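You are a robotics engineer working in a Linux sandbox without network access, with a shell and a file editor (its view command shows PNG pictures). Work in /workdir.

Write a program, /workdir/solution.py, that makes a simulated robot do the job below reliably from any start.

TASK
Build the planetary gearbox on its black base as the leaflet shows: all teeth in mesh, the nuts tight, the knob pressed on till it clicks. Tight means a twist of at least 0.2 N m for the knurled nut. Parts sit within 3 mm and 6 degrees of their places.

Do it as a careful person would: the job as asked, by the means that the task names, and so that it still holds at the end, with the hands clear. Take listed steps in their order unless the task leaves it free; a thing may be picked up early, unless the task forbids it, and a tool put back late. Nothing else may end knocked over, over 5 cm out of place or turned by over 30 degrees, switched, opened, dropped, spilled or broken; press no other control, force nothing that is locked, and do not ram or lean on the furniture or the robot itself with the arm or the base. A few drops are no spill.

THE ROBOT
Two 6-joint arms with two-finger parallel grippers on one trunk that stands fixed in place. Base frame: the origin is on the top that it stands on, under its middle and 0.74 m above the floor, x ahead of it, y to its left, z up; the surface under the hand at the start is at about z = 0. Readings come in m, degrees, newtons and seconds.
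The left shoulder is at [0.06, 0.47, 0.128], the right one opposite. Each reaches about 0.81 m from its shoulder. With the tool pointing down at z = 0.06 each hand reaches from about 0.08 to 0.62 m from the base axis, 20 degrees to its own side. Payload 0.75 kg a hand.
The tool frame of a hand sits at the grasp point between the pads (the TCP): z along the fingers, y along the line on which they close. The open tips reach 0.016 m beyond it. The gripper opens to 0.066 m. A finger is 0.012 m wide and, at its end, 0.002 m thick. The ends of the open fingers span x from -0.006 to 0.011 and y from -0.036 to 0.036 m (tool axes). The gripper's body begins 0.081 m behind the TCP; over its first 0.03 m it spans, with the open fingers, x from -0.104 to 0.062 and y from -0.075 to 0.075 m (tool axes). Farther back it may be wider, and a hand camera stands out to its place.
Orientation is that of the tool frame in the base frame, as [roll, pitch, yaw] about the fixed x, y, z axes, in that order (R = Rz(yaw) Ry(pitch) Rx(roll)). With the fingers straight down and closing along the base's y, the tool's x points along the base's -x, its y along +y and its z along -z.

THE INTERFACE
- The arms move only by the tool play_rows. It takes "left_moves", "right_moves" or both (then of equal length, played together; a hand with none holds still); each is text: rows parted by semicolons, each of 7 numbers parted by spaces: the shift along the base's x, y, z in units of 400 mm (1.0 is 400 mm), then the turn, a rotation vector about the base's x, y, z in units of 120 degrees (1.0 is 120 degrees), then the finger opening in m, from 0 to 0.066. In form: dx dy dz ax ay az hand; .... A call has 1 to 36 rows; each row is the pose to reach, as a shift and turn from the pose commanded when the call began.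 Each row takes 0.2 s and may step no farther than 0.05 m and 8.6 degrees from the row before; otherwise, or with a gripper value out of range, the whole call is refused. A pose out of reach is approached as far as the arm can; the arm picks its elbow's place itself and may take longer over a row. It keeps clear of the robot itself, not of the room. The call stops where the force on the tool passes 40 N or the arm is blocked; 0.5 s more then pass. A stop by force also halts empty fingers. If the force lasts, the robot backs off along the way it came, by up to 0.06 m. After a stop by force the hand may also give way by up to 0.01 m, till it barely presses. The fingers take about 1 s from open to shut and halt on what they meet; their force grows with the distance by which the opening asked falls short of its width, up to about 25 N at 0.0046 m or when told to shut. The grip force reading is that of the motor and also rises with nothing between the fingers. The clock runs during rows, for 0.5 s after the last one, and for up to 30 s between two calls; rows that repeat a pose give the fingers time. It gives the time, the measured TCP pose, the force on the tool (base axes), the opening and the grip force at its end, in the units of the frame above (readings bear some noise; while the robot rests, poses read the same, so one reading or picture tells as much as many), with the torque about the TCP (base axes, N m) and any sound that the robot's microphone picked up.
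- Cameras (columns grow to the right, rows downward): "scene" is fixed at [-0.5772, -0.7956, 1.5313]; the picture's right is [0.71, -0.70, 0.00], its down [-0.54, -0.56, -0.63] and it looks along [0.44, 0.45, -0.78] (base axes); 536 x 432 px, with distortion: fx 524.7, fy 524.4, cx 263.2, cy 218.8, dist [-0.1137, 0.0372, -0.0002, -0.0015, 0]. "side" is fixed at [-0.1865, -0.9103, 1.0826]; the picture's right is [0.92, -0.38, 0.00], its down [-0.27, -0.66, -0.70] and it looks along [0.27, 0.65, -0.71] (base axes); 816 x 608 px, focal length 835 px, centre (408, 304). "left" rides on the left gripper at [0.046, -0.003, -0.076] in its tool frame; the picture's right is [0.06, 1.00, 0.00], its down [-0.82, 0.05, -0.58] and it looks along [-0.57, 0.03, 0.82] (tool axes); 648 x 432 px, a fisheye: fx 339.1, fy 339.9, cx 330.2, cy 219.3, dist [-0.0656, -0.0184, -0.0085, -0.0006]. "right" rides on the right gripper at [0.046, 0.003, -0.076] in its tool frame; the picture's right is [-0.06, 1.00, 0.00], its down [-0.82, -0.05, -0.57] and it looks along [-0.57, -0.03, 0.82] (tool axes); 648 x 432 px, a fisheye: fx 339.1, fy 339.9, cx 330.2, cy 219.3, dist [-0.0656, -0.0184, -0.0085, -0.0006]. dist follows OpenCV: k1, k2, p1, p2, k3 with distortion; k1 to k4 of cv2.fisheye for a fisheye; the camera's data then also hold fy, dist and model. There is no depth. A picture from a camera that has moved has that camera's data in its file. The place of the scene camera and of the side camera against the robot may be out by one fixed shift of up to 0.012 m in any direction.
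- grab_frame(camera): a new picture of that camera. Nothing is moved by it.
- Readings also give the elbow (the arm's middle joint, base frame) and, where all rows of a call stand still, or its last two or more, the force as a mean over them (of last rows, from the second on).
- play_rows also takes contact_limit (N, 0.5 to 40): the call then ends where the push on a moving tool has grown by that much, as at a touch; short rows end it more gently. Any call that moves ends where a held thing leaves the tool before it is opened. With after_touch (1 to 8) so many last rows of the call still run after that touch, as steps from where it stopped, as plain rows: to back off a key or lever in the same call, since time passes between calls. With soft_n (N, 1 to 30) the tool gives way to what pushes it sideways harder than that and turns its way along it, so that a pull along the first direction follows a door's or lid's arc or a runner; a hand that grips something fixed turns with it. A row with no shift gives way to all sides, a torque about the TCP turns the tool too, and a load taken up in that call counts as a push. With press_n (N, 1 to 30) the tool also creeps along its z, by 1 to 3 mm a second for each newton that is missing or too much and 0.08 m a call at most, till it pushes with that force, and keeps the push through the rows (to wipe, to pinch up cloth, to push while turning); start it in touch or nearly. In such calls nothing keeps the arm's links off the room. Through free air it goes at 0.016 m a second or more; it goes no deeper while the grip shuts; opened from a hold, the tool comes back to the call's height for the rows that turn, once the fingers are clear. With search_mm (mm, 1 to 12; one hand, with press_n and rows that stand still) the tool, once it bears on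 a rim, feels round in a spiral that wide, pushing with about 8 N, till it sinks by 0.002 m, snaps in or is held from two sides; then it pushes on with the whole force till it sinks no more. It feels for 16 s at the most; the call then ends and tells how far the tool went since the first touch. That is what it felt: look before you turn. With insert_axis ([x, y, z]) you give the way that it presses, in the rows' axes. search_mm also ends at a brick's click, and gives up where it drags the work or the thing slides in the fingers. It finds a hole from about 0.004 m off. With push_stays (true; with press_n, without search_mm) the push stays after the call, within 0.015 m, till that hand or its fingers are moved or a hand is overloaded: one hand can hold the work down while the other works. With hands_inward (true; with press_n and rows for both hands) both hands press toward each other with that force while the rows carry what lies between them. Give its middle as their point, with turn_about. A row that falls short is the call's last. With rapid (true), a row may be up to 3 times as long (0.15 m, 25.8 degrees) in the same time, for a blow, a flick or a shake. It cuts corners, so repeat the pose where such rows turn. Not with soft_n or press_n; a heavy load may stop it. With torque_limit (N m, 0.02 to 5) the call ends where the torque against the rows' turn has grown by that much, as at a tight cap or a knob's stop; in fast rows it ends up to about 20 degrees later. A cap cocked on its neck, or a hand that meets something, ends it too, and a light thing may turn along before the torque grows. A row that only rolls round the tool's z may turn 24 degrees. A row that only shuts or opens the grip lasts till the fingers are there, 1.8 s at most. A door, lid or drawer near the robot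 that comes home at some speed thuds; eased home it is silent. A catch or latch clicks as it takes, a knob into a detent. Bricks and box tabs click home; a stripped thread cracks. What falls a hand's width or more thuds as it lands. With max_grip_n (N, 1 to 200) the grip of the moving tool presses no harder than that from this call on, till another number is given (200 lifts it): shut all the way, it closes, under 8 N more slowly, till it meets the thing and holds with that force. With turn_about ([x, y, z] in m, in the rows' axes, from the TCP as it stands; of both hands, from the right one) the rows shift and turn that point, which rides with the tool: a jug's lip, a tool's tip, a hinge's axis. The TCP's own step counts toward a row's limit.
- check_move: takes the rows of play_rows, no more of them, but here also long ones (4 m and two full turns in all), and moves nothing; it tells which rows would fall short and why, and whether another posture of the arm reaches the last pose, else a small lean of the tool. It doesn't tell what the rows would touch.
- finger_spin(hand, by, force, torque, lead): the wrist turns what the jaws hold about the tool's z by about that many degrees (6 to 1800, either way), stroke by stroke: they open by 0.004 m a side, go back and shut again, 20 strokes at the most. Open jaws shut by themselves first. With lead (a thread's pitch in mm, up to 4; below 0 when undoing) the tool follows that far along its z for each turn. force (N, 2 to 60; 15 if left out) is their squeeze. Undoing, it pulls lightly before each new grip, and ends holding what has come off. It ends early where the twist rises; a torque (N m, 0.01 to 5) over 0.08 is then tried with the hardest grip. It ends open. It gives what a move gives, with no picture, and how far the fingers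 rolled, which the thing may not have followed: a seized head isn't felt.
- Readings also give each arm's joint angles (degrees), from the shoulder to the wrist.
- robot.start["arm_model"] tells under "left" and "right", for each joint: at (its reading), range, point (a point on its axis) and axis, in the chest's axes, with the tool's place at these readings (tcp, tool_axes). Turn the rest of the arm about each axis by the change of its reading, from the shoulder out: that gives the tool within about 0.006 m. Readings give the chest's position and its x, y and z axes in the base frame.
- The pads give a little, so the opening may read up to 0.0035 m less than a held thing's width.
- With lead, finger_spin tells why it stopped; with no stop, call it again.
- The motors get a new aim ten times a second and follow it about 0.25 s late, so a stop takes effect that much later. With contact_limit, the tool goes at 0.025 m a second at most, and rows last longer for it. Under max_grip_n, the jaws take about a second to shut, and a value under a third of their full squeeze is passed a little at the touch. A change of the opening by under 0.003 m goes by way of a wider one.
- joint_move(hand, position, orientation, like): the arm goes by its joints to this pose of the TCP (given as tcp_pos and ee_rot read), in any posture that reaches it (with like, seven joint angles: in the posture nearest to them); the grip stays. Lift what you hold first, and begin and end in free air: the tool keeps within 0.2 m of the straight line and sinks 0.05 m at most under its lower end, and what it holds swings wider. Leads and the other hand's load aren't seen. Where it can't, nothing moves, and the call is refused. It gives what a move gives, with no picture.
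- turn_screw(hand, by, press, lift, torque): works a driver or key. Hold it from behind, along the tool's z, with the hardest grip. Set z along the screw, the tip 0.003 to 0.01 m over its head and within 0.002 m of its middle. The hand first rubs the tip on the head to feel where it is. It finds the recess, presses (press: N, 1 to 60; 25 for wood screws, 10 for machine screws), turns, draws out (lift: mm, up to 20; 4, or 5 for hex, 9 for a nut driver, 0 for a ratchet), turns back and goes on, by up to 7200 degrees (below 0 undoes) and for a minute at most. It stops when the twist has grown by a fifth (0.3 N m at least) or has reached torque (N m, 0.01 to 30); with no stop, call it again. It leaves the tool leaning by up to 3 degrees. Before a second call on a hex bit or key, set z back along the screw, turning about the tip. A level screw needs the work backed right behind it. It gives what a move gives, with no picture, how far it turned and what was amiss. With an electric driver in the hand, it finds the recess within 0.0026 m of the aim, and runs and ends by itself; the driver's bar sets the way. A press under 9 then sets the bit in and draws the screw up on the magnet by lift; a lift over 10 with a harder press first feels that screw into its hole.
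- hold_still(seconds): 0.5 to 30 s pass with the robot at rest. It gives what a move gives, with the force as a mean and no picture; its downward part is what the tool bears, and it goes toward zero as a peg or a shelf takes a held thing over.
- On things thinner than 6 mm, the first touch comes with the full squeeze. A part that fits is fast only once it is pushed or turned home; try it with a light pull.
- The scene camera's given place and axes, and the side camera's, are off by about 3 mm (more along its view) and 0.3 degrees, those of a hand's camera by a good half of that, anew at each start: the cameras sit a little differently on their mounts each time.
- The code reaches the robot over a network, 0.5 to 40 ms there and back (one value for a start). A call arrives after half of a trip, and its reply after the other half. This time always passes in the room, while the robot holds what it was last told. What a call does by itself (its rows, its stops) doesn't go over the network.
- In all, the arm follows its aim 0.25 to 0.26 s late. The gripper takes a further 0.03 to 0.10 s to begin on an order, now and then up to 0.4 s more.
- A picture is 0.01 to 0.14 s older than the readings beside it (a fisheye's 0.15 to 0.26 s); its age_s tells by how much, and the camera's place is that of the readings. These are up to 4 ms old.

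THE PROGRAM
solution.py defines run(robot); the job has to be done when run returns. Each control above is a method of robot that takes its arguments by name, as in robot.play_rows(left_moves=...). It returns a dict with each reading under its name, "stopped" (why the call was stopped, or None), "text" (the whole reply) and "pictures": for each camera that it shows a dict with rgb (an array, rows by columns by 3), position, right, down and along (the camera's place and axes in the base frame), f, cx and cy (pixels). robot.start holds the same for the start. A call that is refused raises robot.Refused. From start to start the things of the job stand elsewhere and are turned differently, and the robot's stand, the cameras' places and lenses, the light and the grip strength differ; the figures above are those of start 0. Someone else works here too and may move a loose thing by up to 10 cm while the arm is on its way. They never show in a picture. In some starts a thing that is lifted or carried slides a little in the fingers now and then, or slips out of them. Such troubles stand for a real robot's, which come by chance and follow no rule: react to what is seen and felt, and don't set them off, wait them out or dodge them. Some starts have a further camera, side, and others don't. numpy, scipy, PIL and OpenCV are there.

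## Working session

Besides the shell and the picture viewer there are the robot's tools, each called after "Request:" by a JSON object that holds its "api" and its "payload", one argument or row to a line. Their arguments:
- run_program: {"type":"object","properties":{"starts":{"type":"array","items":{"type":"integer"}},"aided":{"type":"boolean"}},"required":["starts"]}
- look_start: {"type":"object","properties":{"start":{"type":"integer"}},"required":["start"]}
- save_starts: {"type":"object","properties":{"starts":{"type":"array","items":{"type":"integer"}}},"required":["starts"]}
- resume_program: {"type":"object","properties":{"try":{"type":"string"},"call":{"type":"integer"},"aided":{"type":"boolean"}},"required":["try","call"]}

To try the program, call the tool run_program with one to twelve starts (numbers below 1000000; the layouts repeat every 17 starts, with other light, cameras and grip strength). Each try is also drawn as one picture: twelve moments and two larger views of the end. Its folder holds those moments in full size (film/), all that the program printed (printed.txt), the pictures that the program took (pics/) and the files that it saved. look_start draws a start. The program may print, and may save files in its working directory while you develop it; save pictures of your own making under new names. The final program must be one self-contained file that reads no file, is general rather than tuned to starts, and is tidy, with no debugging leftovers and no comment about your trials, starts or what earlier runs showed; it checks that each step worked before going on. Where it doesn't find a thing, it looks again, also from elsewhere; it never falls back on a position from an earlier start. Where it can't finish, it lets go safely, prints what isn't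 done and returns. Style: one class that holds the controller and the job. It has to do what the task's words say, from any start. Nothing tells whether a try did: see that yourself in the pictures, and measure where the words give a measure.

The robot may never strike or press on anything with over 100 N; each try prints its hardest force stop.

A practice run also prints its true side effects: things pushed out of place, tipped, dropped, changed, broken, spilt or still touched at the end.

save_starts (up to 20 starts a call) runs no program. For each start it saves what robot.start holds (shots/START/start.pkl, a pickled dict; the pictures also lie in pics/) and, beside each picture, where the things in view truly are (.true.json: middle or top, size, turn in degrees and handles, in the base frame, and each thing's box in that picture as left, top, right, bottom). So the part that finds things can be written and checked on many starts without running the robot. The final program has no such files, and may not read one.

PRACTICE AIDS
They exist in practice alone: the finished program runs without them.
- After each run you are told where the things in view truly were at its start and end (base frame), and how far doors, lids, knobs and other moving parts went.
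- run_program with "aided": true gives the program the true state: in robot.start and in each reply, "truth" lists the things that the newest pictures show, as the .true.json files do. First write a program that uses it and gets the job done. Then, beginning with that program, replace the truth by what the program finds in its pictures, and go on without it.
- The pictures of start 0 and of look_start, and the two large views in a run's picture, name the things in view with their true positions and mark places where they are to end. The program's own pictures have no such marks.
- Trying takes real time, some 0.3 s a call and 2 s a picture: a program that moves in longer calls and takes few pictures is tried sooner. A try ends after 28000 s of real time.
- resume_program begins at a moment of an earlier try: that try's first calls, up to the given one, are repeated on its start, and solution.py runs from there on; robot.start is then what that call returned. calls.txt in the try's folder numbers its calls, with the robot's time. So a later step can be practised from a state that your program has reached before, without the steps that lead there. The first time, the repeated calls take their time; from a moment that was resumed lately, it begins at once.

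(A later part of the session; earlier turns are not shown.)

View /tmp/lay.png

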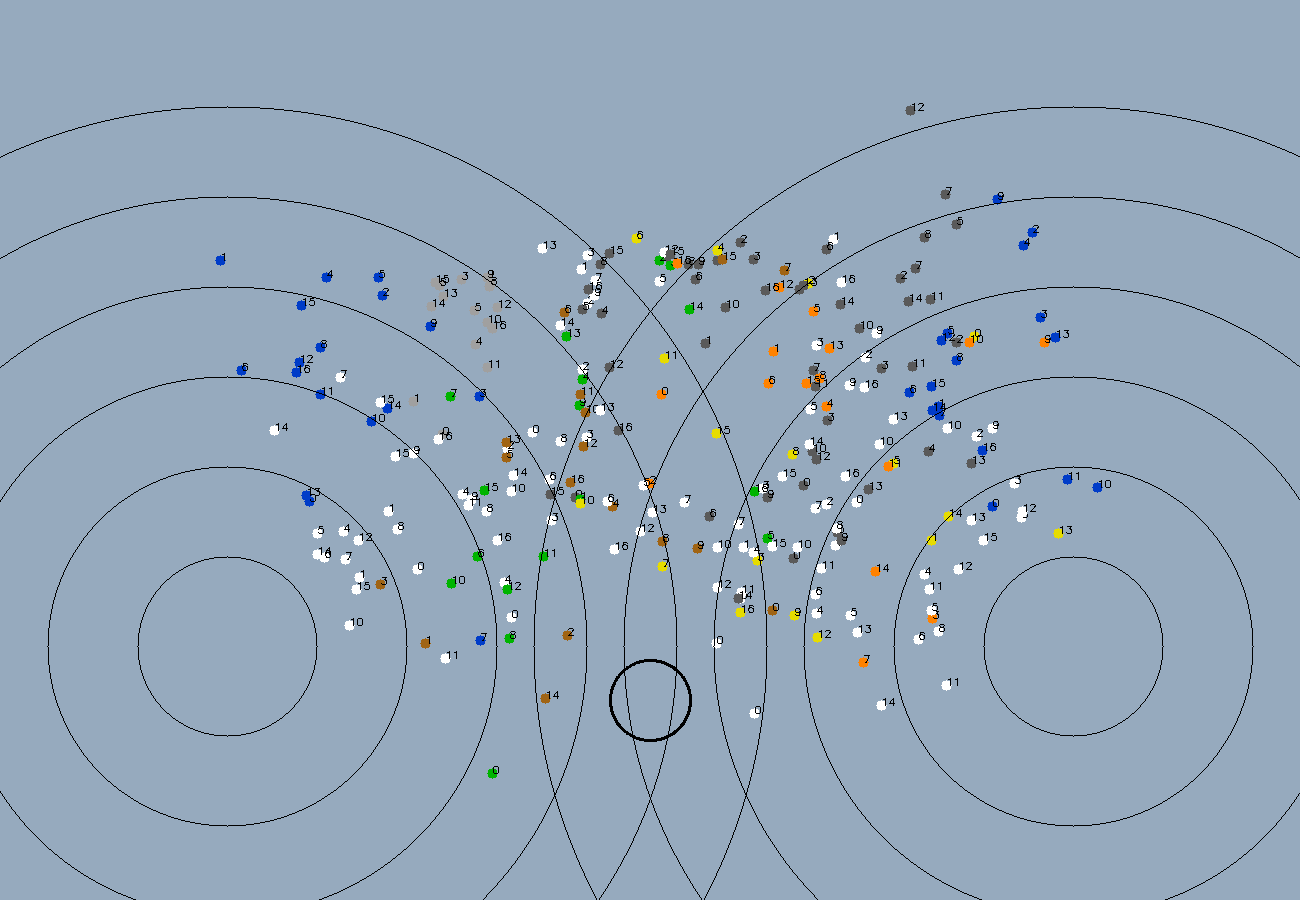

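```bash
cd /workdir; mkdir -p dev; cat > /tmp/a.py <<'E'
import pickle,numpy as np
d=pickle.load(open('shots/0/start.pkl','rb'))
p=d['pictures']['side']
def hit(u,v,z=0):
    r=p['along']+p['right']*(u-p['cx'])/p['f']+p['down']*(v-p['cy'])/p['f']
    return p['position']+r*(z-p['position'][2])/r[2]
print(hit(481,258),hit(597,421),[hit(568,127,z) for z in (.15,.2,.22,.25)],[hit(716,279,z) for z in (.15,.2,.22,.25)],hit(420,348,.03),hit(548,400,.025))
E
python3 /tmp/a.py
cat > solution.py <<'E'
import numpy as np, pickle, os, time, sys
from scipy.spatial.transform import Rotation as Rot
def run(robot):
    print(os.getcwd(), os.listdir('.'), sys.version)
    st=robot.start
    cmd={h:[np.array(st[h+'_tcp_pos']),Rot.from_euler('xyz',st[h+'_ee_rot'],degrees=True)] for h in('left','right')}
    log=[]
    def go(h,p,R,g=0.066):
        p=np.array(p,float); dp=p-cmd[h][0]; rv=(R*cmd[h][1].inv()).as_rotvec(degrees=True)
        n=int(max(np.linalg.norm(dp)/.03,np.linalg.norm(rv)/8))+1
        rows=[]
        for i in list(range(1,n+1))+[n]:
            rows.append(' '.join('%.5f'%v for v in [*(dp*i/n/.4),*(rv*i/n/120),g]))
        t=time.time()
        r=robot.play_rows(**{h+'_moves':';'.join(rows)})
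        cmd[h]=[p,R]
        print(h,p,r[h+'_tcp_pos'],r[h+'_ee_rot'],r['stopped'],list(r.get('pictures',{})),time.time()-t)
        log.append(r)
        return r
    def grab(h):
        t=time.time()
        r=robot.grab_frame(camera=h); log.append(r); print('grab',time.time()-t); return r
    D=Rot.from_euler('xyz',[180,0,180],degrees=True)
    T=Rot.from_euler('y',-25,degrees=True)*D
    r=go('right',[.42,-.14,.22],T); print(r['text']); print(r.keys()); r=grab('right'); print(r['text']); print(r.keys())
    for x,z in((.50,.215),(.44,.15),(.39,.10)):
        for y in (-.16,-.08,0,.08):
            go('right',[x,y,z],T); grab('right')
    go('right',[.25,-.3,.25],D)
    go('left',[.42,.14,.24],T)
    for x,z in((.50,.215),(.44,.15),(.39,.10)):
        for y in (.16,.08):
            go('left',[x,y,z],T); grab('left')
    go('left',[.3,0,.16],D); grab('left')
    go('left',[.24,0,.13],D); grab('left')
    grab('side')
E
```

```text
[0.3986997  0.13844402 0.        ] [ 0.4003691  -0.28142381  0.        ] [array([0.64637866, 0.27500556, 0.15      ]), array([0.60172508, 0.21145711, 0.2       ]), array([0.58386365, 0.18603774, 0.22      ]), array([0.5570715 , 0.14790867, 0.25      ])] [array([ 0.64662013, -0.19733076,  0.15      ]), array([ 0.6019536 , -0.23555558,  0.2       ]), array([ 0.58408699, -0.2508455 ,  0.22      ]), array([ 0.55728707, -0.27378039,  0.25      ])] [ 0.18891765 -0.0541463   0.03      ] [ 0.3363452  -0.23029008  0.025     ]
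```

```bash
cd /workdir; python3 - <<'E'
s=open('solution.py').read()
i=s.index("    T=Rot.from")
s=s[:i]+'''    T=Rot.from_euler('y',-35,degrees=True)*D
    r=go('right',[.38,-.14,.22],T); print(r['text']); print(r.keys()); r=grab('right'); print(r['text']); print(r.keys())
    for x,z in((.46,.205),(.42,.135),(.38,.08)):
        for y in (-.23,-.15,-.07):
            go('right',[x,y,z],T); grab('right')
    go('right',[.35,-.1,.22],T)
    go('right',[.3,-.35,.25],D)
    go('left',[.38,.14,.24],T)
    for x,z in((.46,.205),(.42,.135),(.38,.08)):
        for y in (.09,.01):
            go('left',[x,y,z],T); grab('left')
    go('left',[.3,0,.18],D); grab('left')
    go('left',[.14,-.04,.16],D); grab('left')
    grab('side')
'''
open('solution.py','w').write(s)
E
```

```text
(no output)
```

Request:
{"api": "run_program", "payload": {
  "starts": [0],
  "aided": true
}}

```text
start 0: the program ran to its end; ended at 34 s after 40 calls; force stops 0; side effects: none; picture: runs/002_start0/film.png
truly, at the start (base frame, m): bronze bush middle [0.1, -0.136, 0.008], turned -148.0 degrees; output carrier middle [-0.082, 0.175, 0.017], turned 107.0 degrees; middle carrier middle [0.34, -0.013, 0.019], turned 155.0 degrees; planet gear middle [0.092, 0.154, 0.008], turned 130.0 degrees; planet gear middle [0.145, 0.258, 0.008], turned -30.0 degrees; planet gear middle [0.297, 0.131, 0.008], turned 176.0 degrees; planet gear middle [0.063, -0.074, 0.008], turned -2.0 degrees; planet gear middle [-0.015, -0.116, 0.008], turned -28.0 degrees; planet gear middle [0.22, -0.229, 0.008], turned 107.0 degrees; ring gear middle [0.221, 0.378, 0.012], turned -1.0 degrees; ring gear middle [0.215, -0.38, 0.012], turned -15.0 degrees; sun gear middle [0.404, -0.361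, 0.026], turned 142.0 degrees; gearbox cover middle [0.295, 0.231, 0.009], turned -1.0 degrees; knurled nut middle [0.238, -0.171, 0.008], turned 25.0 degrees; knurled nut middle [0.225, 0.083, 0.008], turned 148.0 degrees; knurled nut middle [0.157, -0.159, 0.008], turned 2.0 degrees
truly, at the end (base frame, m): bronze bush middle [0.1, -0.136, 0.008], turned -148.0 degrees; output carrier middle [-0.082, 0.175, 0.017], turned 107.0 degrees; middle carrier middle [0.34, -0.013, 0.019], turned 155.0 degrees; planet gear middle [0.092, 0.154, 0.008], turned 130.0 degrees; planet gear middle [0.145, 0.258, 0.008], turned -30.0 degrees; planet gear middle [0.297, 0.131, 0.008], turned 176.0 degrees; planet gear middle [0.063, -0.074, 0.008], turned -2.0 degrees; planet gear middle [-0.015, -0.116, 0.008], turned -28.0 degrees; planet gear middle [0.22, -0.229, 0.008], turned 107.0 degrees; ring gear middle [0.221, 0.378, 0.012], turned -1.0 degrees; ring gear middle [0.215, -0.38, 0.012], turned -15.0 degrees; sun gear middle [0.404, -0.361, 0.026], turned 142.0 degrees; gearbox cover middle [0.295, 0.231, 0.009], turned -1.0 degrees; knurled nut middle [0.238, -0.171, 0.008], turned 25.0 degrees; knurled nut middle [0.225, 0.083, 0.008], turned 148.0 degrees; knurled nut middle [0.157, -0.159, 0.008], turned 2.0 degrees
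1506652832
taken
dict_keys(['stopped', 'text', 'taken', 'truth', 'pictures'])
right [ 0.46  -0.23   0.205] [0.46, -0.2299, 0.1989] [-179.6, 33.7, -179.1] None [] 0.8099150657653809
grab 0.8614060878753662
right [ 0.46  -0.15   0.205] [0.4584, -0.155, 0.2081] [179.4, 35.0, -179.6] None [] 0.7625987529754639
grab 1.0581974983215332
right [ 0.46  -0.07   0.205] [0.4579, -0.0742, 0.207] [179.6, 35.0, -179.5] None [] 0.639646053314209
grab 0.8442432880401611
right [ 0.42  -0.23   0.135] [0.4174, -0.232, 0.1316] [-179.5, 34.1, -179.0] None [] 1.2123286724090576
grab 0.9204583168029785
right [ 0.42  -0.15   0.135] [0.4155, -0.1557, 0.1385] [179.5, 35.1, -179.6] None [] 0.5770490169525146
grab 0.8877966403961182
right [ 0.42  -0.07   0.135] [0.4181, -0.0755, 0.1391] [179.7, 35.2, -179.4] None [] 0.6495599746704102
grab 1.0353257656097412
right [ 0.38 -0.23  0.08] [0.3771, -0.2346, 0.0805] [-179.4, 34.4, -178.9] None [] 0.8921787738800049
grab 0.8637151718139648
right [ 0.38 -0.15  0.08] [0.3776, -0.1556, 0.0877] [179.6, 35.4, -179.4] None [] 0.5849926471710205
grab 0.9023826122283936
right [ 0.38 -0.07  0.08] [0.3775, -0.0754, 0.0851] [179.4, 35.3, -179.8] None [] 0.6655960083007812
grab 0.8476934432983398
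right [ 0.35 -0.1   0.22] [0.3494, -0.1024, 0.2105] [-178.3, 34.5, -178.6] None [] 0.7111051082611084
right [ 0.3  -0.35  0.25] [0.3023, -0.3503, 0.2552] [179.3, -0.4, -179.9] None [] 1.230233907699585
left [0.38 0.14 0.24] [0.3776, 0.141, 0.2383] [179.5, 34.9, 179.6] None [] 0.8663148880004883
left [0.46  0.09  0.205] [0.4568, 0.0896, 0.2035] [179.6, 35.0, 179.6] None [] 0.8082427978515625
grab 0.9817461967468262
left [0.46  0.01  0.205] [0.4603, 0.0107, 0.2014] [179.6, 35.1, 179.7] None [] 0.8096377849578857
grab 0.8544447422027588
left [0.42  0.09  0.135] [0.4193, 0.0893, 0.1195] [177.9, 34.1, 178.5] None [] 0.7066290378570557
grab 0.813715934753418
left [0.42  0.01  0.135] [0.4191, 0.0121, 0.1309] [179.6, 35.2, 179.7] None [] 0.9240593910217285
grab 0.819584846496582
left [0.38 0.09 0.08] [0.3781, 0.0925, 0.0657] [177.8, 34.4, 178.6] None [] 0.644993782043457
grab 0.9647212028503418
left [0.38 0.01 0.08] [0.3784, 0.0145, 0.0779] [179.6, 35.2, 179.7] None [] 0.5861265659332275
grab 0.7783076763153076
left [0.3  0.   0.18] [0.3002, -0.001, 0.178] [179.6, 0.8, 179.9] None [] 0.8256433010101318
grab 0.8167791366577148
left [ 0.14 -0.04  0.16] [0.1402, -0.0403, 0.1464] [178.0, 0.6, 179.8] None [] 0.8293039798736572
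grab 1.0630662441253662
grab 0.5906872749328613
```

```bash
cd /workdir; ls runs runs/002_start0 runs/002_start0/pics | head -40; head -c 2500 runs/002_start0/printed.txt; head -5 runs/002_start0/calls.txt | cut -c1-300
```

```text
runs:
002_start0

runs/002_start0:
calls.txt
film
film.png
pics
printed.txt
solution.py

runs/002_start0/pics:
000_left.json
000_left.png
000_right.json
000_right.png
000_scene.json
000_scene.png
000_side.json
000_side.png
002_right.json
002_right.png
004_right.json
004_right.png
007_right.json
007_right.png
009_right.json
009_right.png
011_right.json
011_right.png
013_right.json
013_right.png
016_right.json
016_right.png
018_right.json
018_right.png
020_right.json
020_right.png
022_right.json
022_right.png
/workdir/runs/002_start0 ['.link', 'solution.py', 'printed.txt', 'pics'] 3.13.15 (main, Aug  5 2026, 12:25:43) [GCC 15.3.0]
right [ 0.38 -0.14  0.22] [0.3797, -0.1386, 0.2149] [-178.9, 33.8, -178.5] None [] 1.0784642696380615
t: 2.0
left_tcp_pos: [0.3433, 0.2995, 0.2551]
left_ee_rot: [179.8, -0.6, -180.0]
left_force: [0.2, -0.4, -0.2]
left_wrist_torque: [0.08, -0.02, 0.05]
left_opening: 0.0661
left_grasp_force: 0.1
left_joint angles: [31.0, -4.9, 0.0, 90.6, 0.2, 95.0, 30.9]
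left_elbow: [0.0923, 0.4536, 0.4321]
right_tcp_pos: [0.3797, -0.1386, 0.2149]
right_ee_rot: [-178.9, 33.8, -178.5]
right_force: [6.7, 11.6, 3.3]
right_wrist_torque: [-0.12, 0.18, -0.11]
right_opening: 0.0659
right_grasp_force: 0.0
right_joint angles: [57.9, 6.8, 0.0, 90.4, -31.0, 66.8, 65.0]
right_elbow: [0.1095, -0.3891, 0.4189]
right joints allow a turn about the tool's z of: [110.0, -240.0]
chest position: [-0.0001, -0.0002, 0.1279]
chest axes: [[1.0, 0.0, 0.0], [0.0, 1.0, 0.0], [0.0, 0.0, 1.0]]
dict_keys(['stopped', 'text', 't', 'left_tcp_pos', 'left_ee_rot', 'left_force', 'left_wrist_torque', 'left_opening', 'left_grasp_force', 'left_joint angles', 'left_elbow', 'right_tcp_pos', 'right_ee_rot', 'right_force', 'right_wrist_torque', 'right_opening', 'right_grasp_force', 'right_joint angles', 'right_elbow', "right joints allow a turn about the tool's z of", 'chest position', 'chest axes', 'truth', 'pictures'])
grab 1.0454411506652832
taken
dict_keys(['stopped', 'text', 'taken', 'truth', 'pictures'])
right [ 0.46  -0.23   0.205] [0.46, -0.2299, 0.1989] [-179.6, 33.7, -179.1] None [] 0.8099150657653809
grab 0.8614060878753662
right [ 0.46  -0.15   0.205] [0.4584, -0.155, 0.2081] [179.4, 35.0, -179.6] None [] 0.7625987529754639
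grab 1.0581974983215332
right [ 0.46  -0.07   0.205] [0.4579, -0.0742, 0.207] [179.6, 35.0, -179.5] None [] 0.639646053314209
grab 0.8442432880401611
right [ 0.42  -0.23   0.135] [0.4174, -0.232, 0.1316] [-179.5, 34.1, -179.0] None [] 1.2123286724090576
grab 0.9204583168029785
right [ 0.42  -0.15   0.135] [0.4155, -0.1557, 0.1385] [179.5, 35.1, -179.6] None [] 0.5770490169525146
grab 0.8877966403961182
right [ 0.42  -0.07   0.135] [0.4181, -0.0755, 0.1391] [179.7, 35.2, -179.4] None [] 0.6495599746704102
grab 1.0353257656097412
right [ 0.38 -0.23  0.08] [0.3771, -0.2346, 0.0805] [-179.4, 34.4, -178.9] None [] 0.8921787738800049
grab 0.8637151718139648
right [ 0.38 -0.15  0.08] [0.3776, -0.1556, 0.0877] [179.6, 35.4, -179.4] None [] 0.5849926471710205
grab 0.9023821 2.0 s play_rows
2 2.0 s grab_frame
3 3.8 s play_rows
4 3.8 s grab_frame
5 5.1 s play_rows
```

```bash
cd /workdir; ls runs/002_start0/pics/*.png | xargs -n1 basename | tr '\n' ' '; cat > dev/mont.py <<'E'
import sys,cv2,numpy as np
def mont(ims,cols,out='/tmp/m.png',labels=None):
    h=max(i.shape[0] for i in ims); w=max(i.shape[1] for i in ims)
    rows=(len(ims)+cols-1)//cols
    M=np.zeros((rows*h,cols*w,3),np.uint8)
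    for k,i in enumerate(ims):
        if i.ndim==2: i=np.dstack([i]*3)
        i=np.ascontiguousarray(i)
        if labels: cv2.putText(i,str(labels[k]),(4,16),0,.5,(0,0,255),1)
        M[k//cols*h:k//cols*h+i.shape[0],k%cols*w:k%cols*w+i.shape[1]]=i
    cv2.imwrite(out,M)
if __name__=='__main__':
    fs=sys.argv[2:]
    mont([cv2.imread(f) for f in fs],int(sys.argv[1]),labels=[f.split('/')[-1] for f in fs])
E
python3 - <<'E'
import sys; sys.path.insert(0,'dev')
from mont import *
import glob
fs=sorted(glob.glob('runs/002_start0/pics/*.png'))[5:]
mont([cv2.imread(f)[::-1,::-1] for f in fs[:9]],3,labels=[f[-14:] for f in fs])
mont([cv2.imread(f)[::-1,::-1] for f in fs[9:15]],3,'/tmp/m2.png',labels=[f[-14:] for f in fs[9:]])
E
```

```text
000_left.png 000_right.png 000_scene.png 000_side.png 002_right.png 004_right.png 007_right.png 009_right.png 011_right.png 013_right.png 016_right.png 018_right.png 020_right.png 022_right.png 029_left.png 031_left.png 033_left.png 035_left.png 038_left.png 040_left.png 042_left.png 045_left.png 046_side.png 
```

View /tmp/m.png

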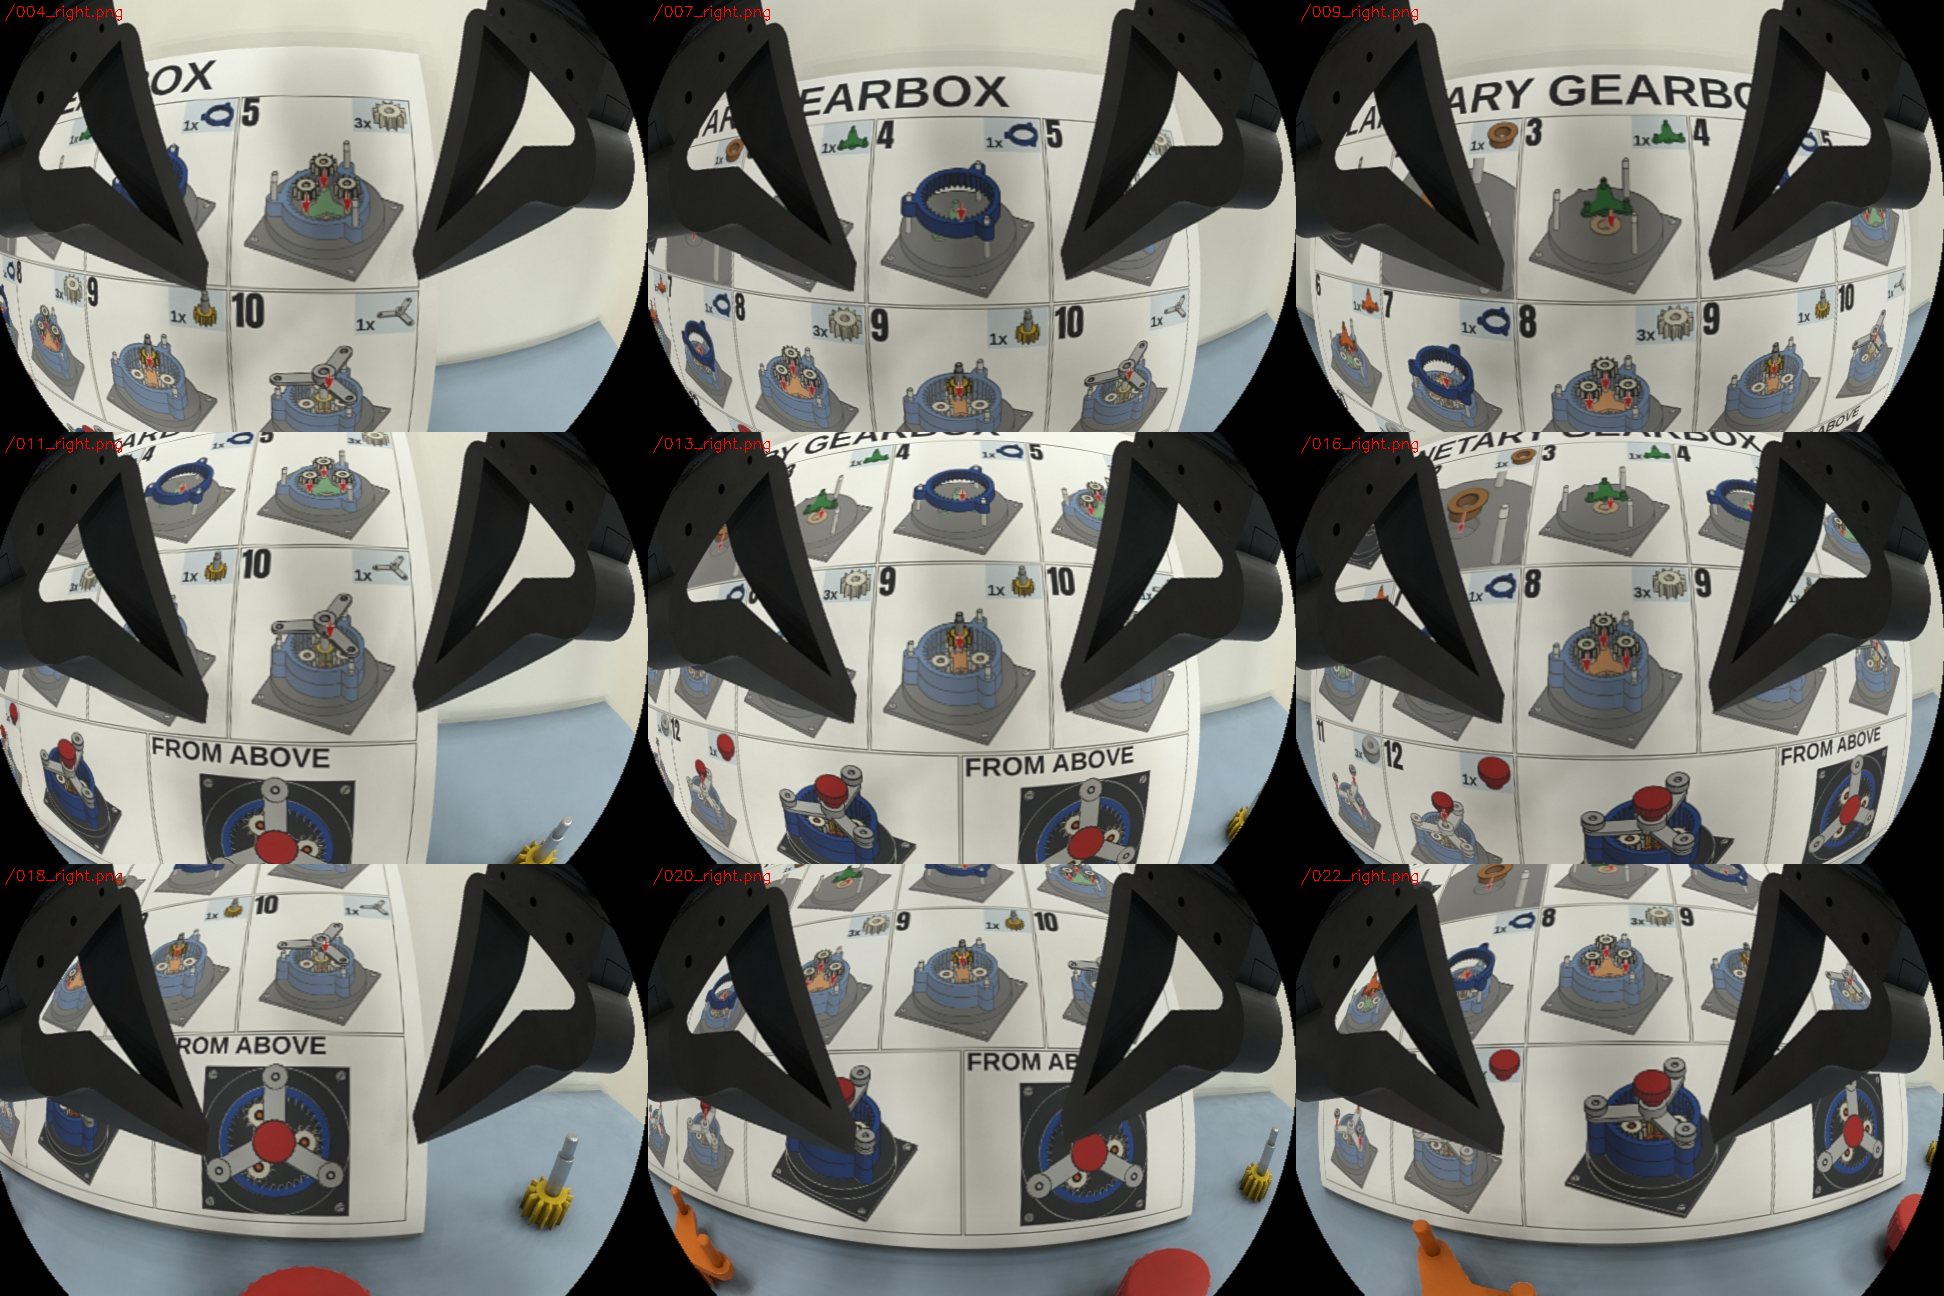

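```bash
cd /workdir; python3 - <<'E'
import sys; sys.path.insert(0,'dev')
from mont import *
import glob
d='runs/002_start0/pics/'
ims=[cv2.resize(cv2.imread(d+f+'.png')[::-1,::-1][90:370,170:450],None,fx=1.6,fy=1.6,interpolation=cv2.INTER_CUBIC) for f in ['029_left','031_left','033_left','035_left','038_left','040_left']]
mont(ims,3,'/tmp/m2.png')
mont([cv2.imread(d+f+'.png') for f in ['042_left','045_left']],2)
E
```

```text
(no output)
```

View /tmp/m2.png

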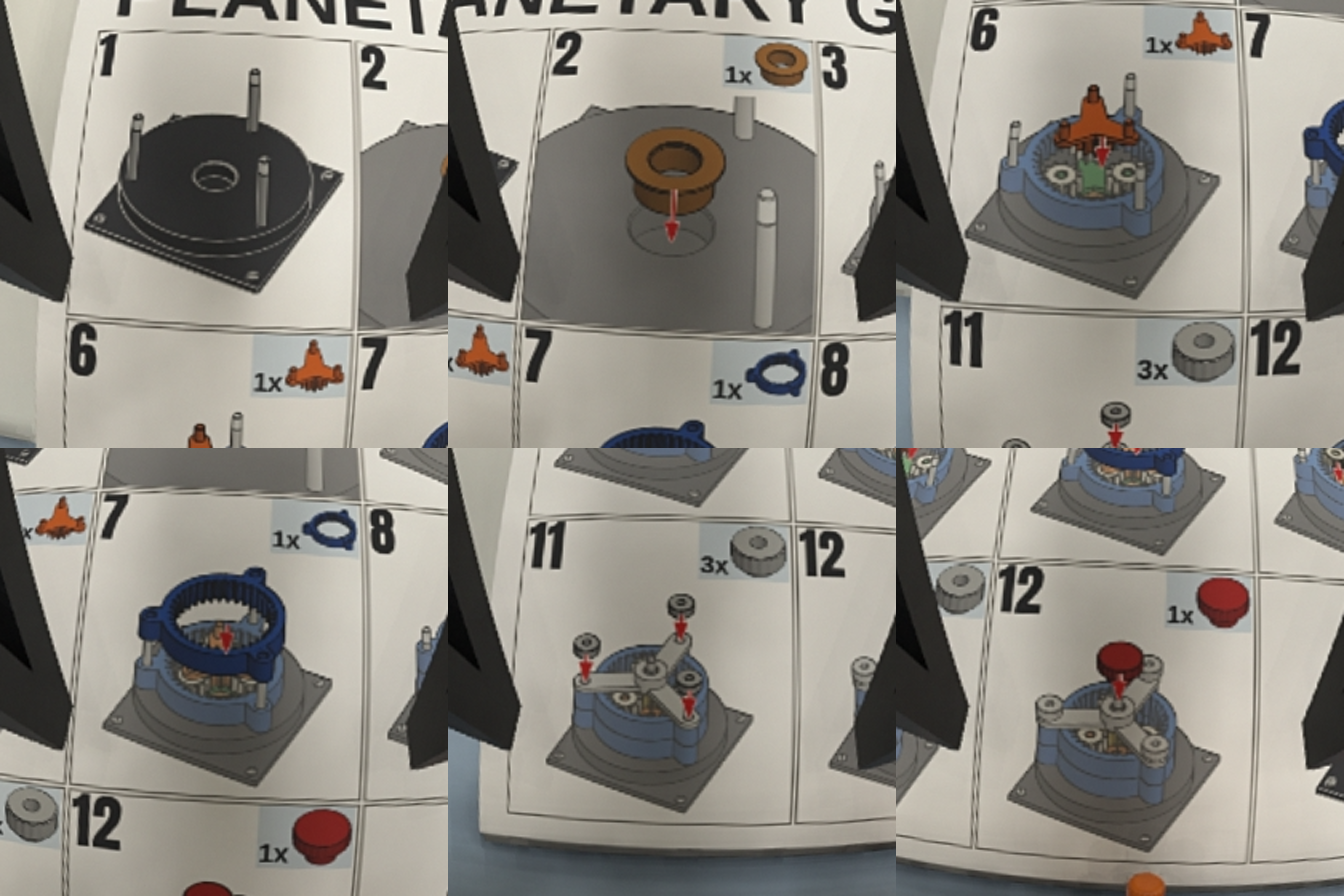

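View /tmp/m.png

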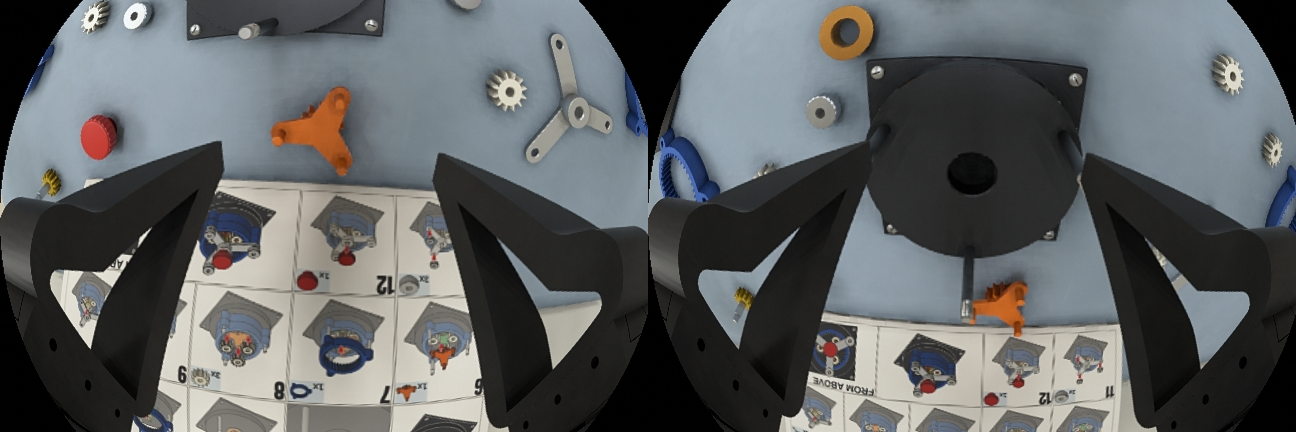

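```bash
cd /workdir; cat > /tmp/b.py <<'E'
import sys; sys.path.insert(0,'dev')
from mont import *
import pickle
ims=[]
for s in range(17):
    d=pickle.load(open(f'shots/{s}/start.pkl','rb')); p=d['pictures']['side']
    xs=0.75-np.arange(300)*.003; ys=.72-np.arange(480)*.003
    X,Y=np.meshgrid(xs,ys,indexing='ij'); P=np.dstack([X,Y,0*X+.015])-p['position']
    z=P@p['along']; u=P@p['right']/z*p['f']+p['cx']; v=P@p['down']/z*p['f']+p['cy']
    im=cv2.remap(p['rgb'][:,:,::-1],u.astype('f4'),v.astype('f4'),cv2.INTER_LINEAR)
    for y in(.47,-.47): cv2.circle(im,(int((.72-y)/.003),int(.69/.003)),int(.57/.003),(0,255,255),1)
    ims.append(im)
mont(ims,4,labels=range(17))
E
python3 /tmp/b.py
```

```text
(no output)
```

View /tmp/m.png

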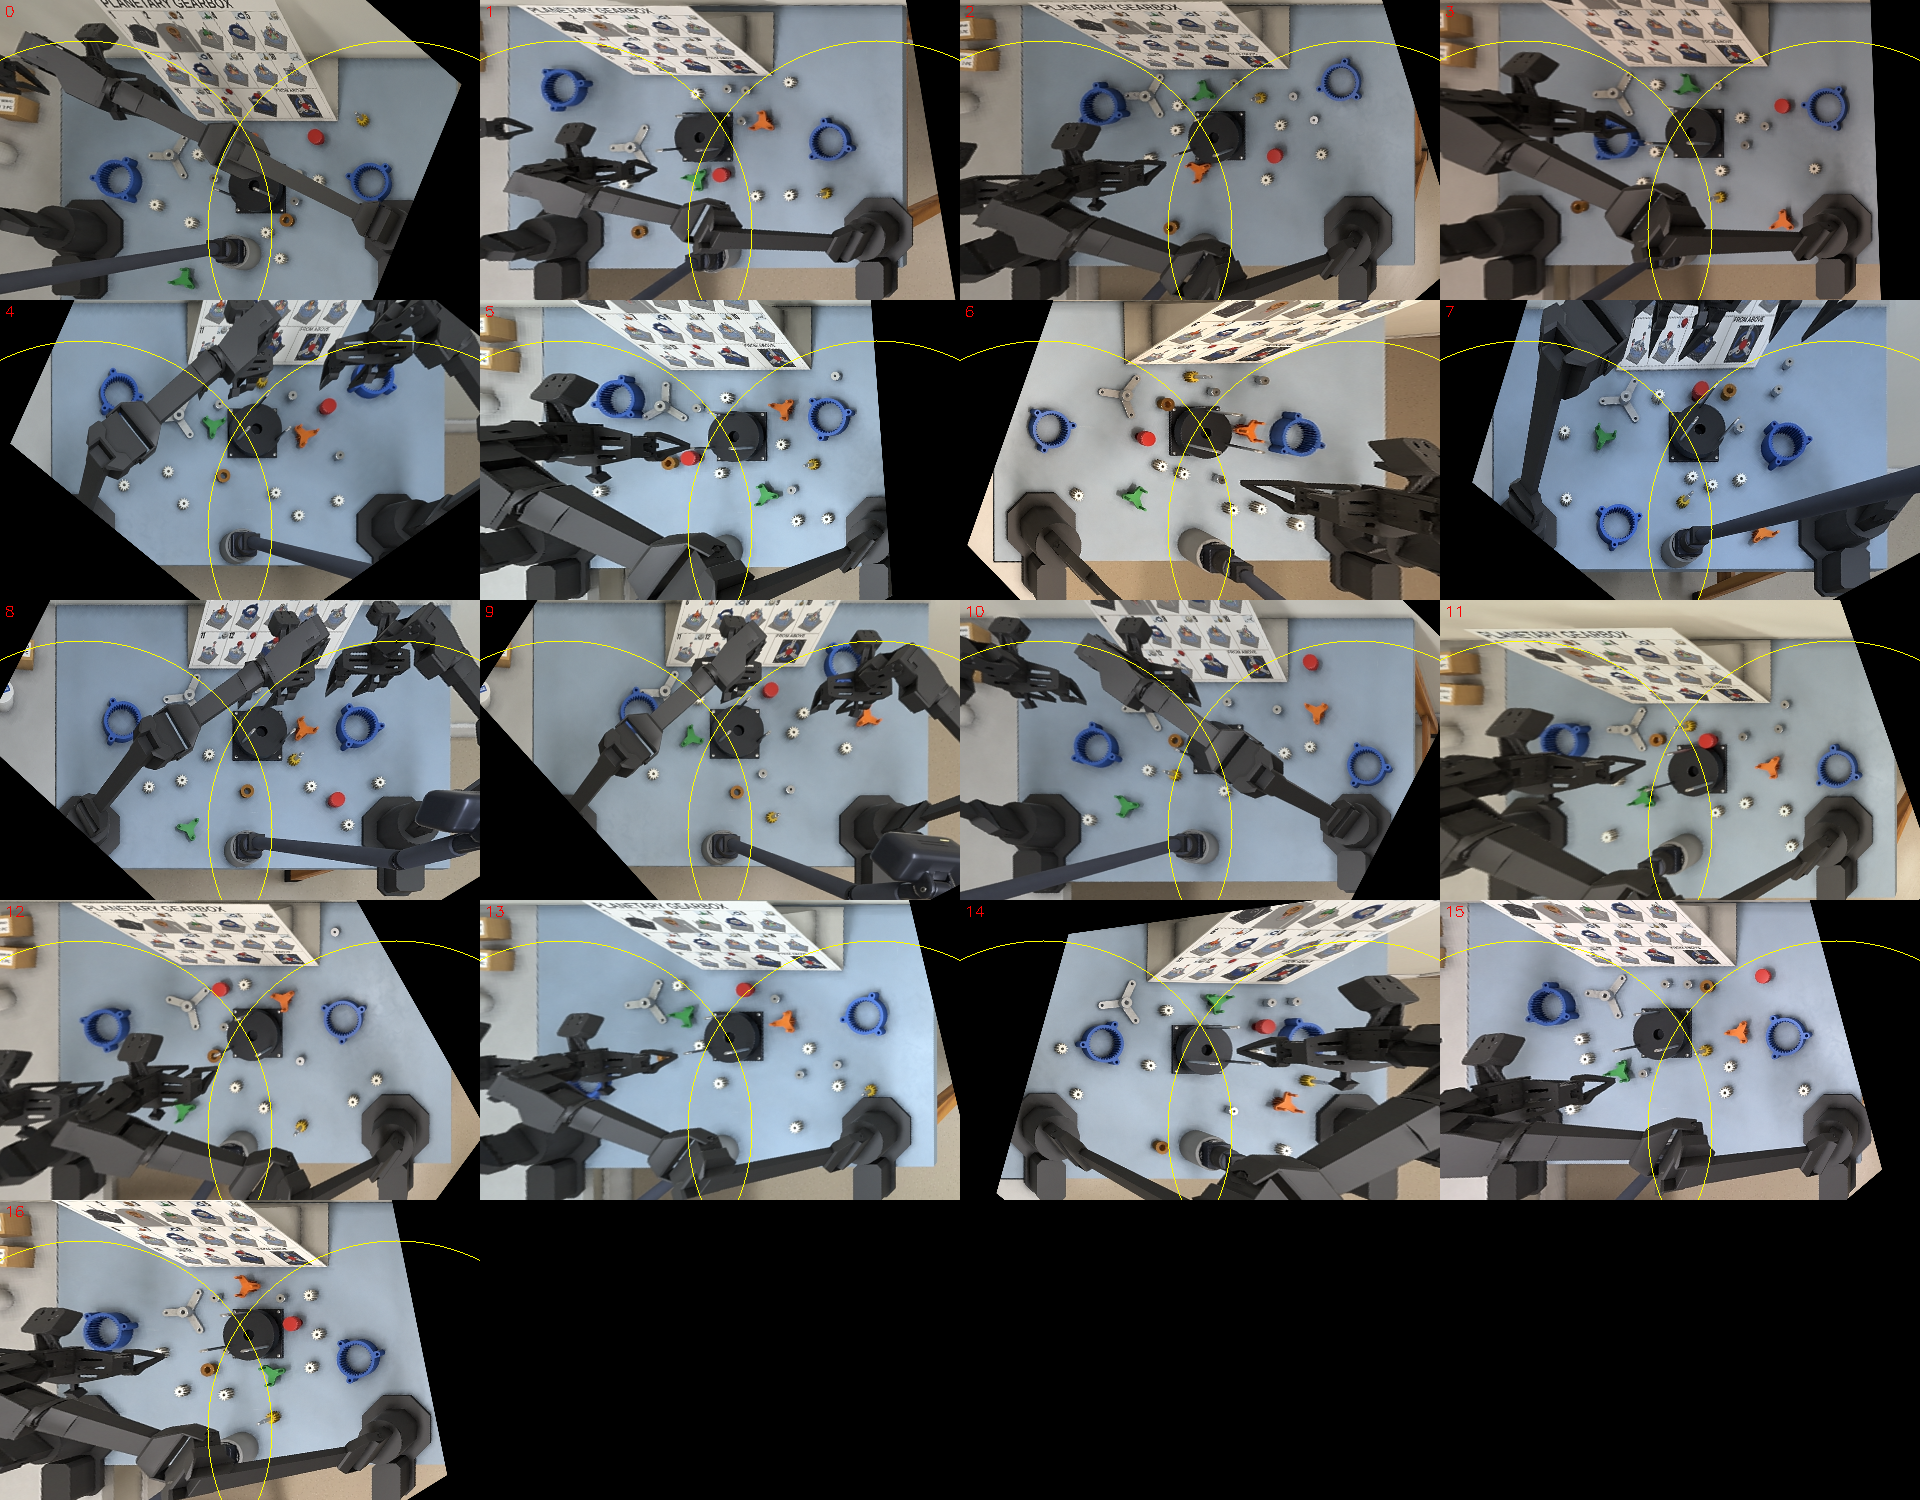

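```bash
cd /workdir; cat > dev/kin.py <<'E'
import numpy as np, cv2
from scipy.spatial.transform import Rotation as Rot
SHOULDER={'left':np.array([.06,.47,.128]),'right':np.array([.06,-.47,.128])}
def rx(a): c,s=np.cos(a),np.sin(a); return np.array([[1,0,0],[0,c,-s],[0,s,c]])
def ry(a): c,s=np.cos(a),np.sin(a); return np.array([[c,0,s],[0,1,0],[-s,0,c]])
def rz(a): c,s=np.cos(a),np.sin(a); return np.array([[c,-s,0],[s,c,0],[0,0,1]])
def pose(R=np.eye(3),p=(0,0,0)):
    T=np.eye(4); T[:3,:3]=R; T[:3,3]=p; return T
def inv(T): return pose(T[:3,:3].T,-T[:3,:3].T@T[:3,3])
def expm(v): return cv2.Rodrigues(np.asarray(v,float))[0]
def logm(R): return Rot.from_matrix(R).as_rotvec()
rad=np.radians; deg=np.degrees
L1=np.hypot(.06,.3); A1=np.arctan2(.06,.3); L2=.3; L3=.1997
def fk(h,q):
    R=rz(q[0])@ry(q[1]); p=SHOULDER[h]+R@[.06,0,.3]
    R=R@ry(q[2]); p=p+R@[0,0,L2]
    R=R@rz(q[3])@ry(q[4])@rz(q[5])
    return pose(R,p+R@[0,0,L3])
def ik(h,T):
    w=T[:3,3]-T[:3,2]*L3-SHOULDER[h]
    r=np.hypot(w[0],w[1]); d=np.linalg.norm(w)
    if d>=L1+L2: return None
    q0=np.arctan2(w[1],w[0])
    q1=np.arctan2(r,w[2])-np.arccos((L1**2+d*d-L2**2)/(2*L1*d))-A1
    q2=np.pi-np.arccos((L1**2+L2**2-d*d)/(2*L1*L2))+A1
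    M=(rz(q0)@ry(q1+q2)).T@T[:3,:3]
    return np.array([q0,q1,q2,np.arctan2(M[1,2],M[0,2]),np.arccos(M[2,2]),np.arctan2(M[2,1],-M[2,0])])
def qread(h,r):
    q=rad(np.array(r[h+'_joint angles'])[[0,1,3,4,5,6]])
    return q*([-1,1,1,-1,1,-1] if h=='left' else 1)
def tread(h,r): return pose(Rot.from_euler('xyz',r[h+'_ee_rot'],degrees=True).as_matrix(),r[h+'_tcp_pos'])
DOWN=ry(np.pi)
def tool(p,yaw,lean=0):
    """tool at p, camera looking toward heading yaw (deg), tips leaning that way by lean"""
    return pose(rz(rad(yaw))@ry(-rad(lean))@DOWN,p)
def radial(h,p): return deg(np.arctan2(p[1]-SHOULDER[h][1],p[0]-SHOULDER[h][0]))
E
cat > dev/explib.py <<'E'
import pickle,time
class Exp:
    def __init__(s,robot):
        s.robot=robot; s.r=robot.start; s.log=[('start',{},robot.start,None)]
        s.cmd={h:tread(h,s.r) for h in SHOULDER}; s.g={h:.066 for h in SHOULDER}
    def call(s,name,**kw):
        r=getattr(s.robot,name)(**kw)
        if 't' in r: s.r=r
        s.log.append((name,kw,r,{h:s.cmd[h].copy() for h in s.cmd}))
        if r['stopped']: print('STOP',r['stopped'])
        return r
    def go(s,h,T,g=None,hold=1,step=.03,**kw):
        if g is not None: s.g[h]=g
        C=s.cmd[h]; dp=T[:3,3]-C[:3,3]; rv=deg(logm(T[:3,:3]@C[:3,:3].T))
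        n=int(max(np.linalg.norm(dp)/step,np.linalg.norm(rv)/8))+1
        rows=[' '.join('%.6f'%v for v in [*(dp*i/n/.4),*(rv*i/n/120),s.g[h]]) for i in list(range(1,n+1))+[n]*hold]
        s.cmd[h]=T.copy()
        return s.call('play_rows',**{h+'_moves':';'.join(rows)},**kw)
    def grab(s,c,tag=None):
        r=s.call('grab_frame',camera=c); r['tag']=tag; r['reading']=s.r; return r['pictures'][c]
    def save(s): pickle.dump(s.log,open('log.pkl','wb'))
E
cat > dev/e2.py <<'E'
def run(robot):
    e=Exp(robot)
    try:
        e.go('left',tool([.3,.35,.25],0))
        h='right'; B=np.array([.345,-.05,0])
        T0=tool(B+[0,-.03,.13],55); e.go(h,T0); e.grab(h)
        q0=ik(h,T0)
        for j in range(6):
            st=rad([.15,.2,.3,.4,.4,.5][j])
            seq=list(range(1,9))+list(range(7,-9,-1))+list(range(-7,1))
            for k in seq:
                q=q0.copy(); q[j]+=k*st
                e.go(h,fk(h,q),hold=0)
                if k%4==0: e.grab(h,('j',j,k))
        e.call('hold_still',seconds=3); e.grab(h)
        for yaw in (-60,-20,20,60,100,140,180):
            d=np.array([np.cos(rad(yaw)),np.sin(rad(yaw)),0])
            e.go(h,tool(B+[0,0,.14]-.02*d,yaw)); e.grab(h,('yaw',yaw))
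        e.go(h,tool(B+[0,0,.14],55))
        d=np.array([np.cos(rad(55)),np.sin(rad(55)),0])
        for lean,back,z in((0,.06,.2),(0,.1,.25),(20,.08,.13),(35,.12,.1),(50,.14,.07),(50,.1,.11),(20,.03,.12),(0,0,.115),(0,0,.06)):
            e.go(h,tool(B+[0,0,z]-back*d,55,lean)); e.grab(h,('lean',lean))
        e.go(h,tool(B+[0,0,.2],55))
        e.go(h,tool([.3,-.35,.25],0))
        h='left'
        for yaw in (-60,-100,-20):
            d=np.array([np.cos(rad(yaw)),np.sin(rad(yaw)),0])
            for lean,back,z in((10,.1,.22),(20,.08,.13),(35,.12,.12),(20,.03,.13),(20,.05,.2)):
                e.go(h,tool(B+[0,0,z]-back*d,yaw,lean)); e.grab(h,('lean',lean))
    finally: e.save()
E
cat dev/kin.py dev/explib.py dev/e2.py > solution.py; python3 - <<'E'
import sys; sys.path.insert(0,'dev')
from kin import *
import pickle
for s in (0,5,12):
  d=pickle.load(open(f'shots/{s}/start.pkl','rb'))
  for h in SHOULDER:
    print((fk(h,qread(h,d))-tread(h,d))[:3].round(4).ravel(), deg(ik(h,tread(h,d))-qread(h,d)).round(2))
    p=d['pictures'][h]; C=pose(np.array([p['right'],p['down'],p['along']]).T,p['position']); print((inv(tread(h,d))@C)[:3].round(4).ravel(),p['f'],p['cx'],p['cy'],p['dist'],p['rgb'].shape)
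E
```

```text
[ 0.      0.0017 -0.0002  0.0006  0.0017 -0.      0.0002 -0.0005  0.0003
  0.0001  0.      0.0002] [ 0.02 -0.15  0.2  -0.   -0.06 -0.08]
[ 0.0587 -0.8159 -0.5753  0.0466  0.9982  0.0472  0.0349 -0.0027 -0.0014
 -0.5763  0.8173 -0.0752] 339.1 330.2 219.3 [-0.0656 -0.0184 -0.0085 -0.0006] (432, 648, 3)
[ 0.     -0.0008 -0.0017  0.0003 -0.0008 -0.     -0.0015  0.0002  0.0017
 -0.0015  0.     -0.001 ] [ 0.04 -0.26  0.28 -0.05 -0.15  0.06]
[-5.990e-02 -8.165e-01 -5.742e-01  4.620e-02  9.982e-01 -4.930e-02
 -3.410e-02  1.500e-03 -5.000e-04 -5.753e-01  8.180e-01 -7.640e-02] 339.1 330.2 219.3 [-0.0656 -0.0184 -0.0085 -0.0006] (432, 648, 3)
[ 0.      0.0017 -0.0001  0.0004  0.0017 -0.      0.0004 -0.0005  0.0001
  0.0004  0.     -0.0002] [ 0.   -0.14  0.17 -0.01 -0.05 -0.09]
[ 0.0607 -0.8168 -0.5736  0.0467  0.9982  0.0489  0.0358 -0.0026 -0.0012
 -0.5747  0.8183 -0.0756] 339.1 330.2 219.3 [-0.0656 -0.0184 -0.0085 -0.0006] (432, 648, 3)
[ 0.     -0.0017 -0.0019 -0.0004 -0.0017 -0.      0.0001  0.0002  0.002
  0.0002  0.     -0.0002] [-0.02 -0.02 -0.   -0.09 -0.04  0.06]
[-0.0581 -0.8177 -0.5726  0.0457  0.9983 -0.0481 -0.0324  0.0026 -0.001
 -0.5735  0.8192 -0.0763] 339.1 330.2 219.3 [-0.0656 -0.0184 -0.0085 -0.0006] (432, 648, 3)
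[ 0.      0.0019 -0.0022  0.0002  0.0019  0.     -0.0005 -0.0004  0.0022
 -0.0005  0.     -0.0005] [-0.04 -0.13  0.07  0.11 -0.   -0.14]
[ 5.960e-02 -8.168e-01 -5.738e-01  4.630e-02  9.982e-01  4.860e-02
  3.430e-02 -2.700e-03 -1.000e-04 -5.748e-01  8.183e-01 -7.520e-02] 339.1 330.2 219.3 [-0.0656 -0.0184 -0.0085 -0.0006] (432, 648, 3)
[ 0.     -0.0005 -0.0008  0.0001 -0.0006  0.      0.0019  0.0006  0.0008
  0.0019 -0.      0.    ] [ 0.01 -0.14  0.26 -0.11 -0.05  0.01]
[-6.000e-02 -8.169e-01 -5.737e-01  4.750e-02  9.982e-01 -4.970e-02
 -3.370e-02  2.300e-03 -9.000e-04 -5.746e-01  8.184e-01 -7.630e-02] 339.1 330.2 219.3 [-0.0656 -0.0184 -0.0085 -0.0006] (432, 648, 3)
```

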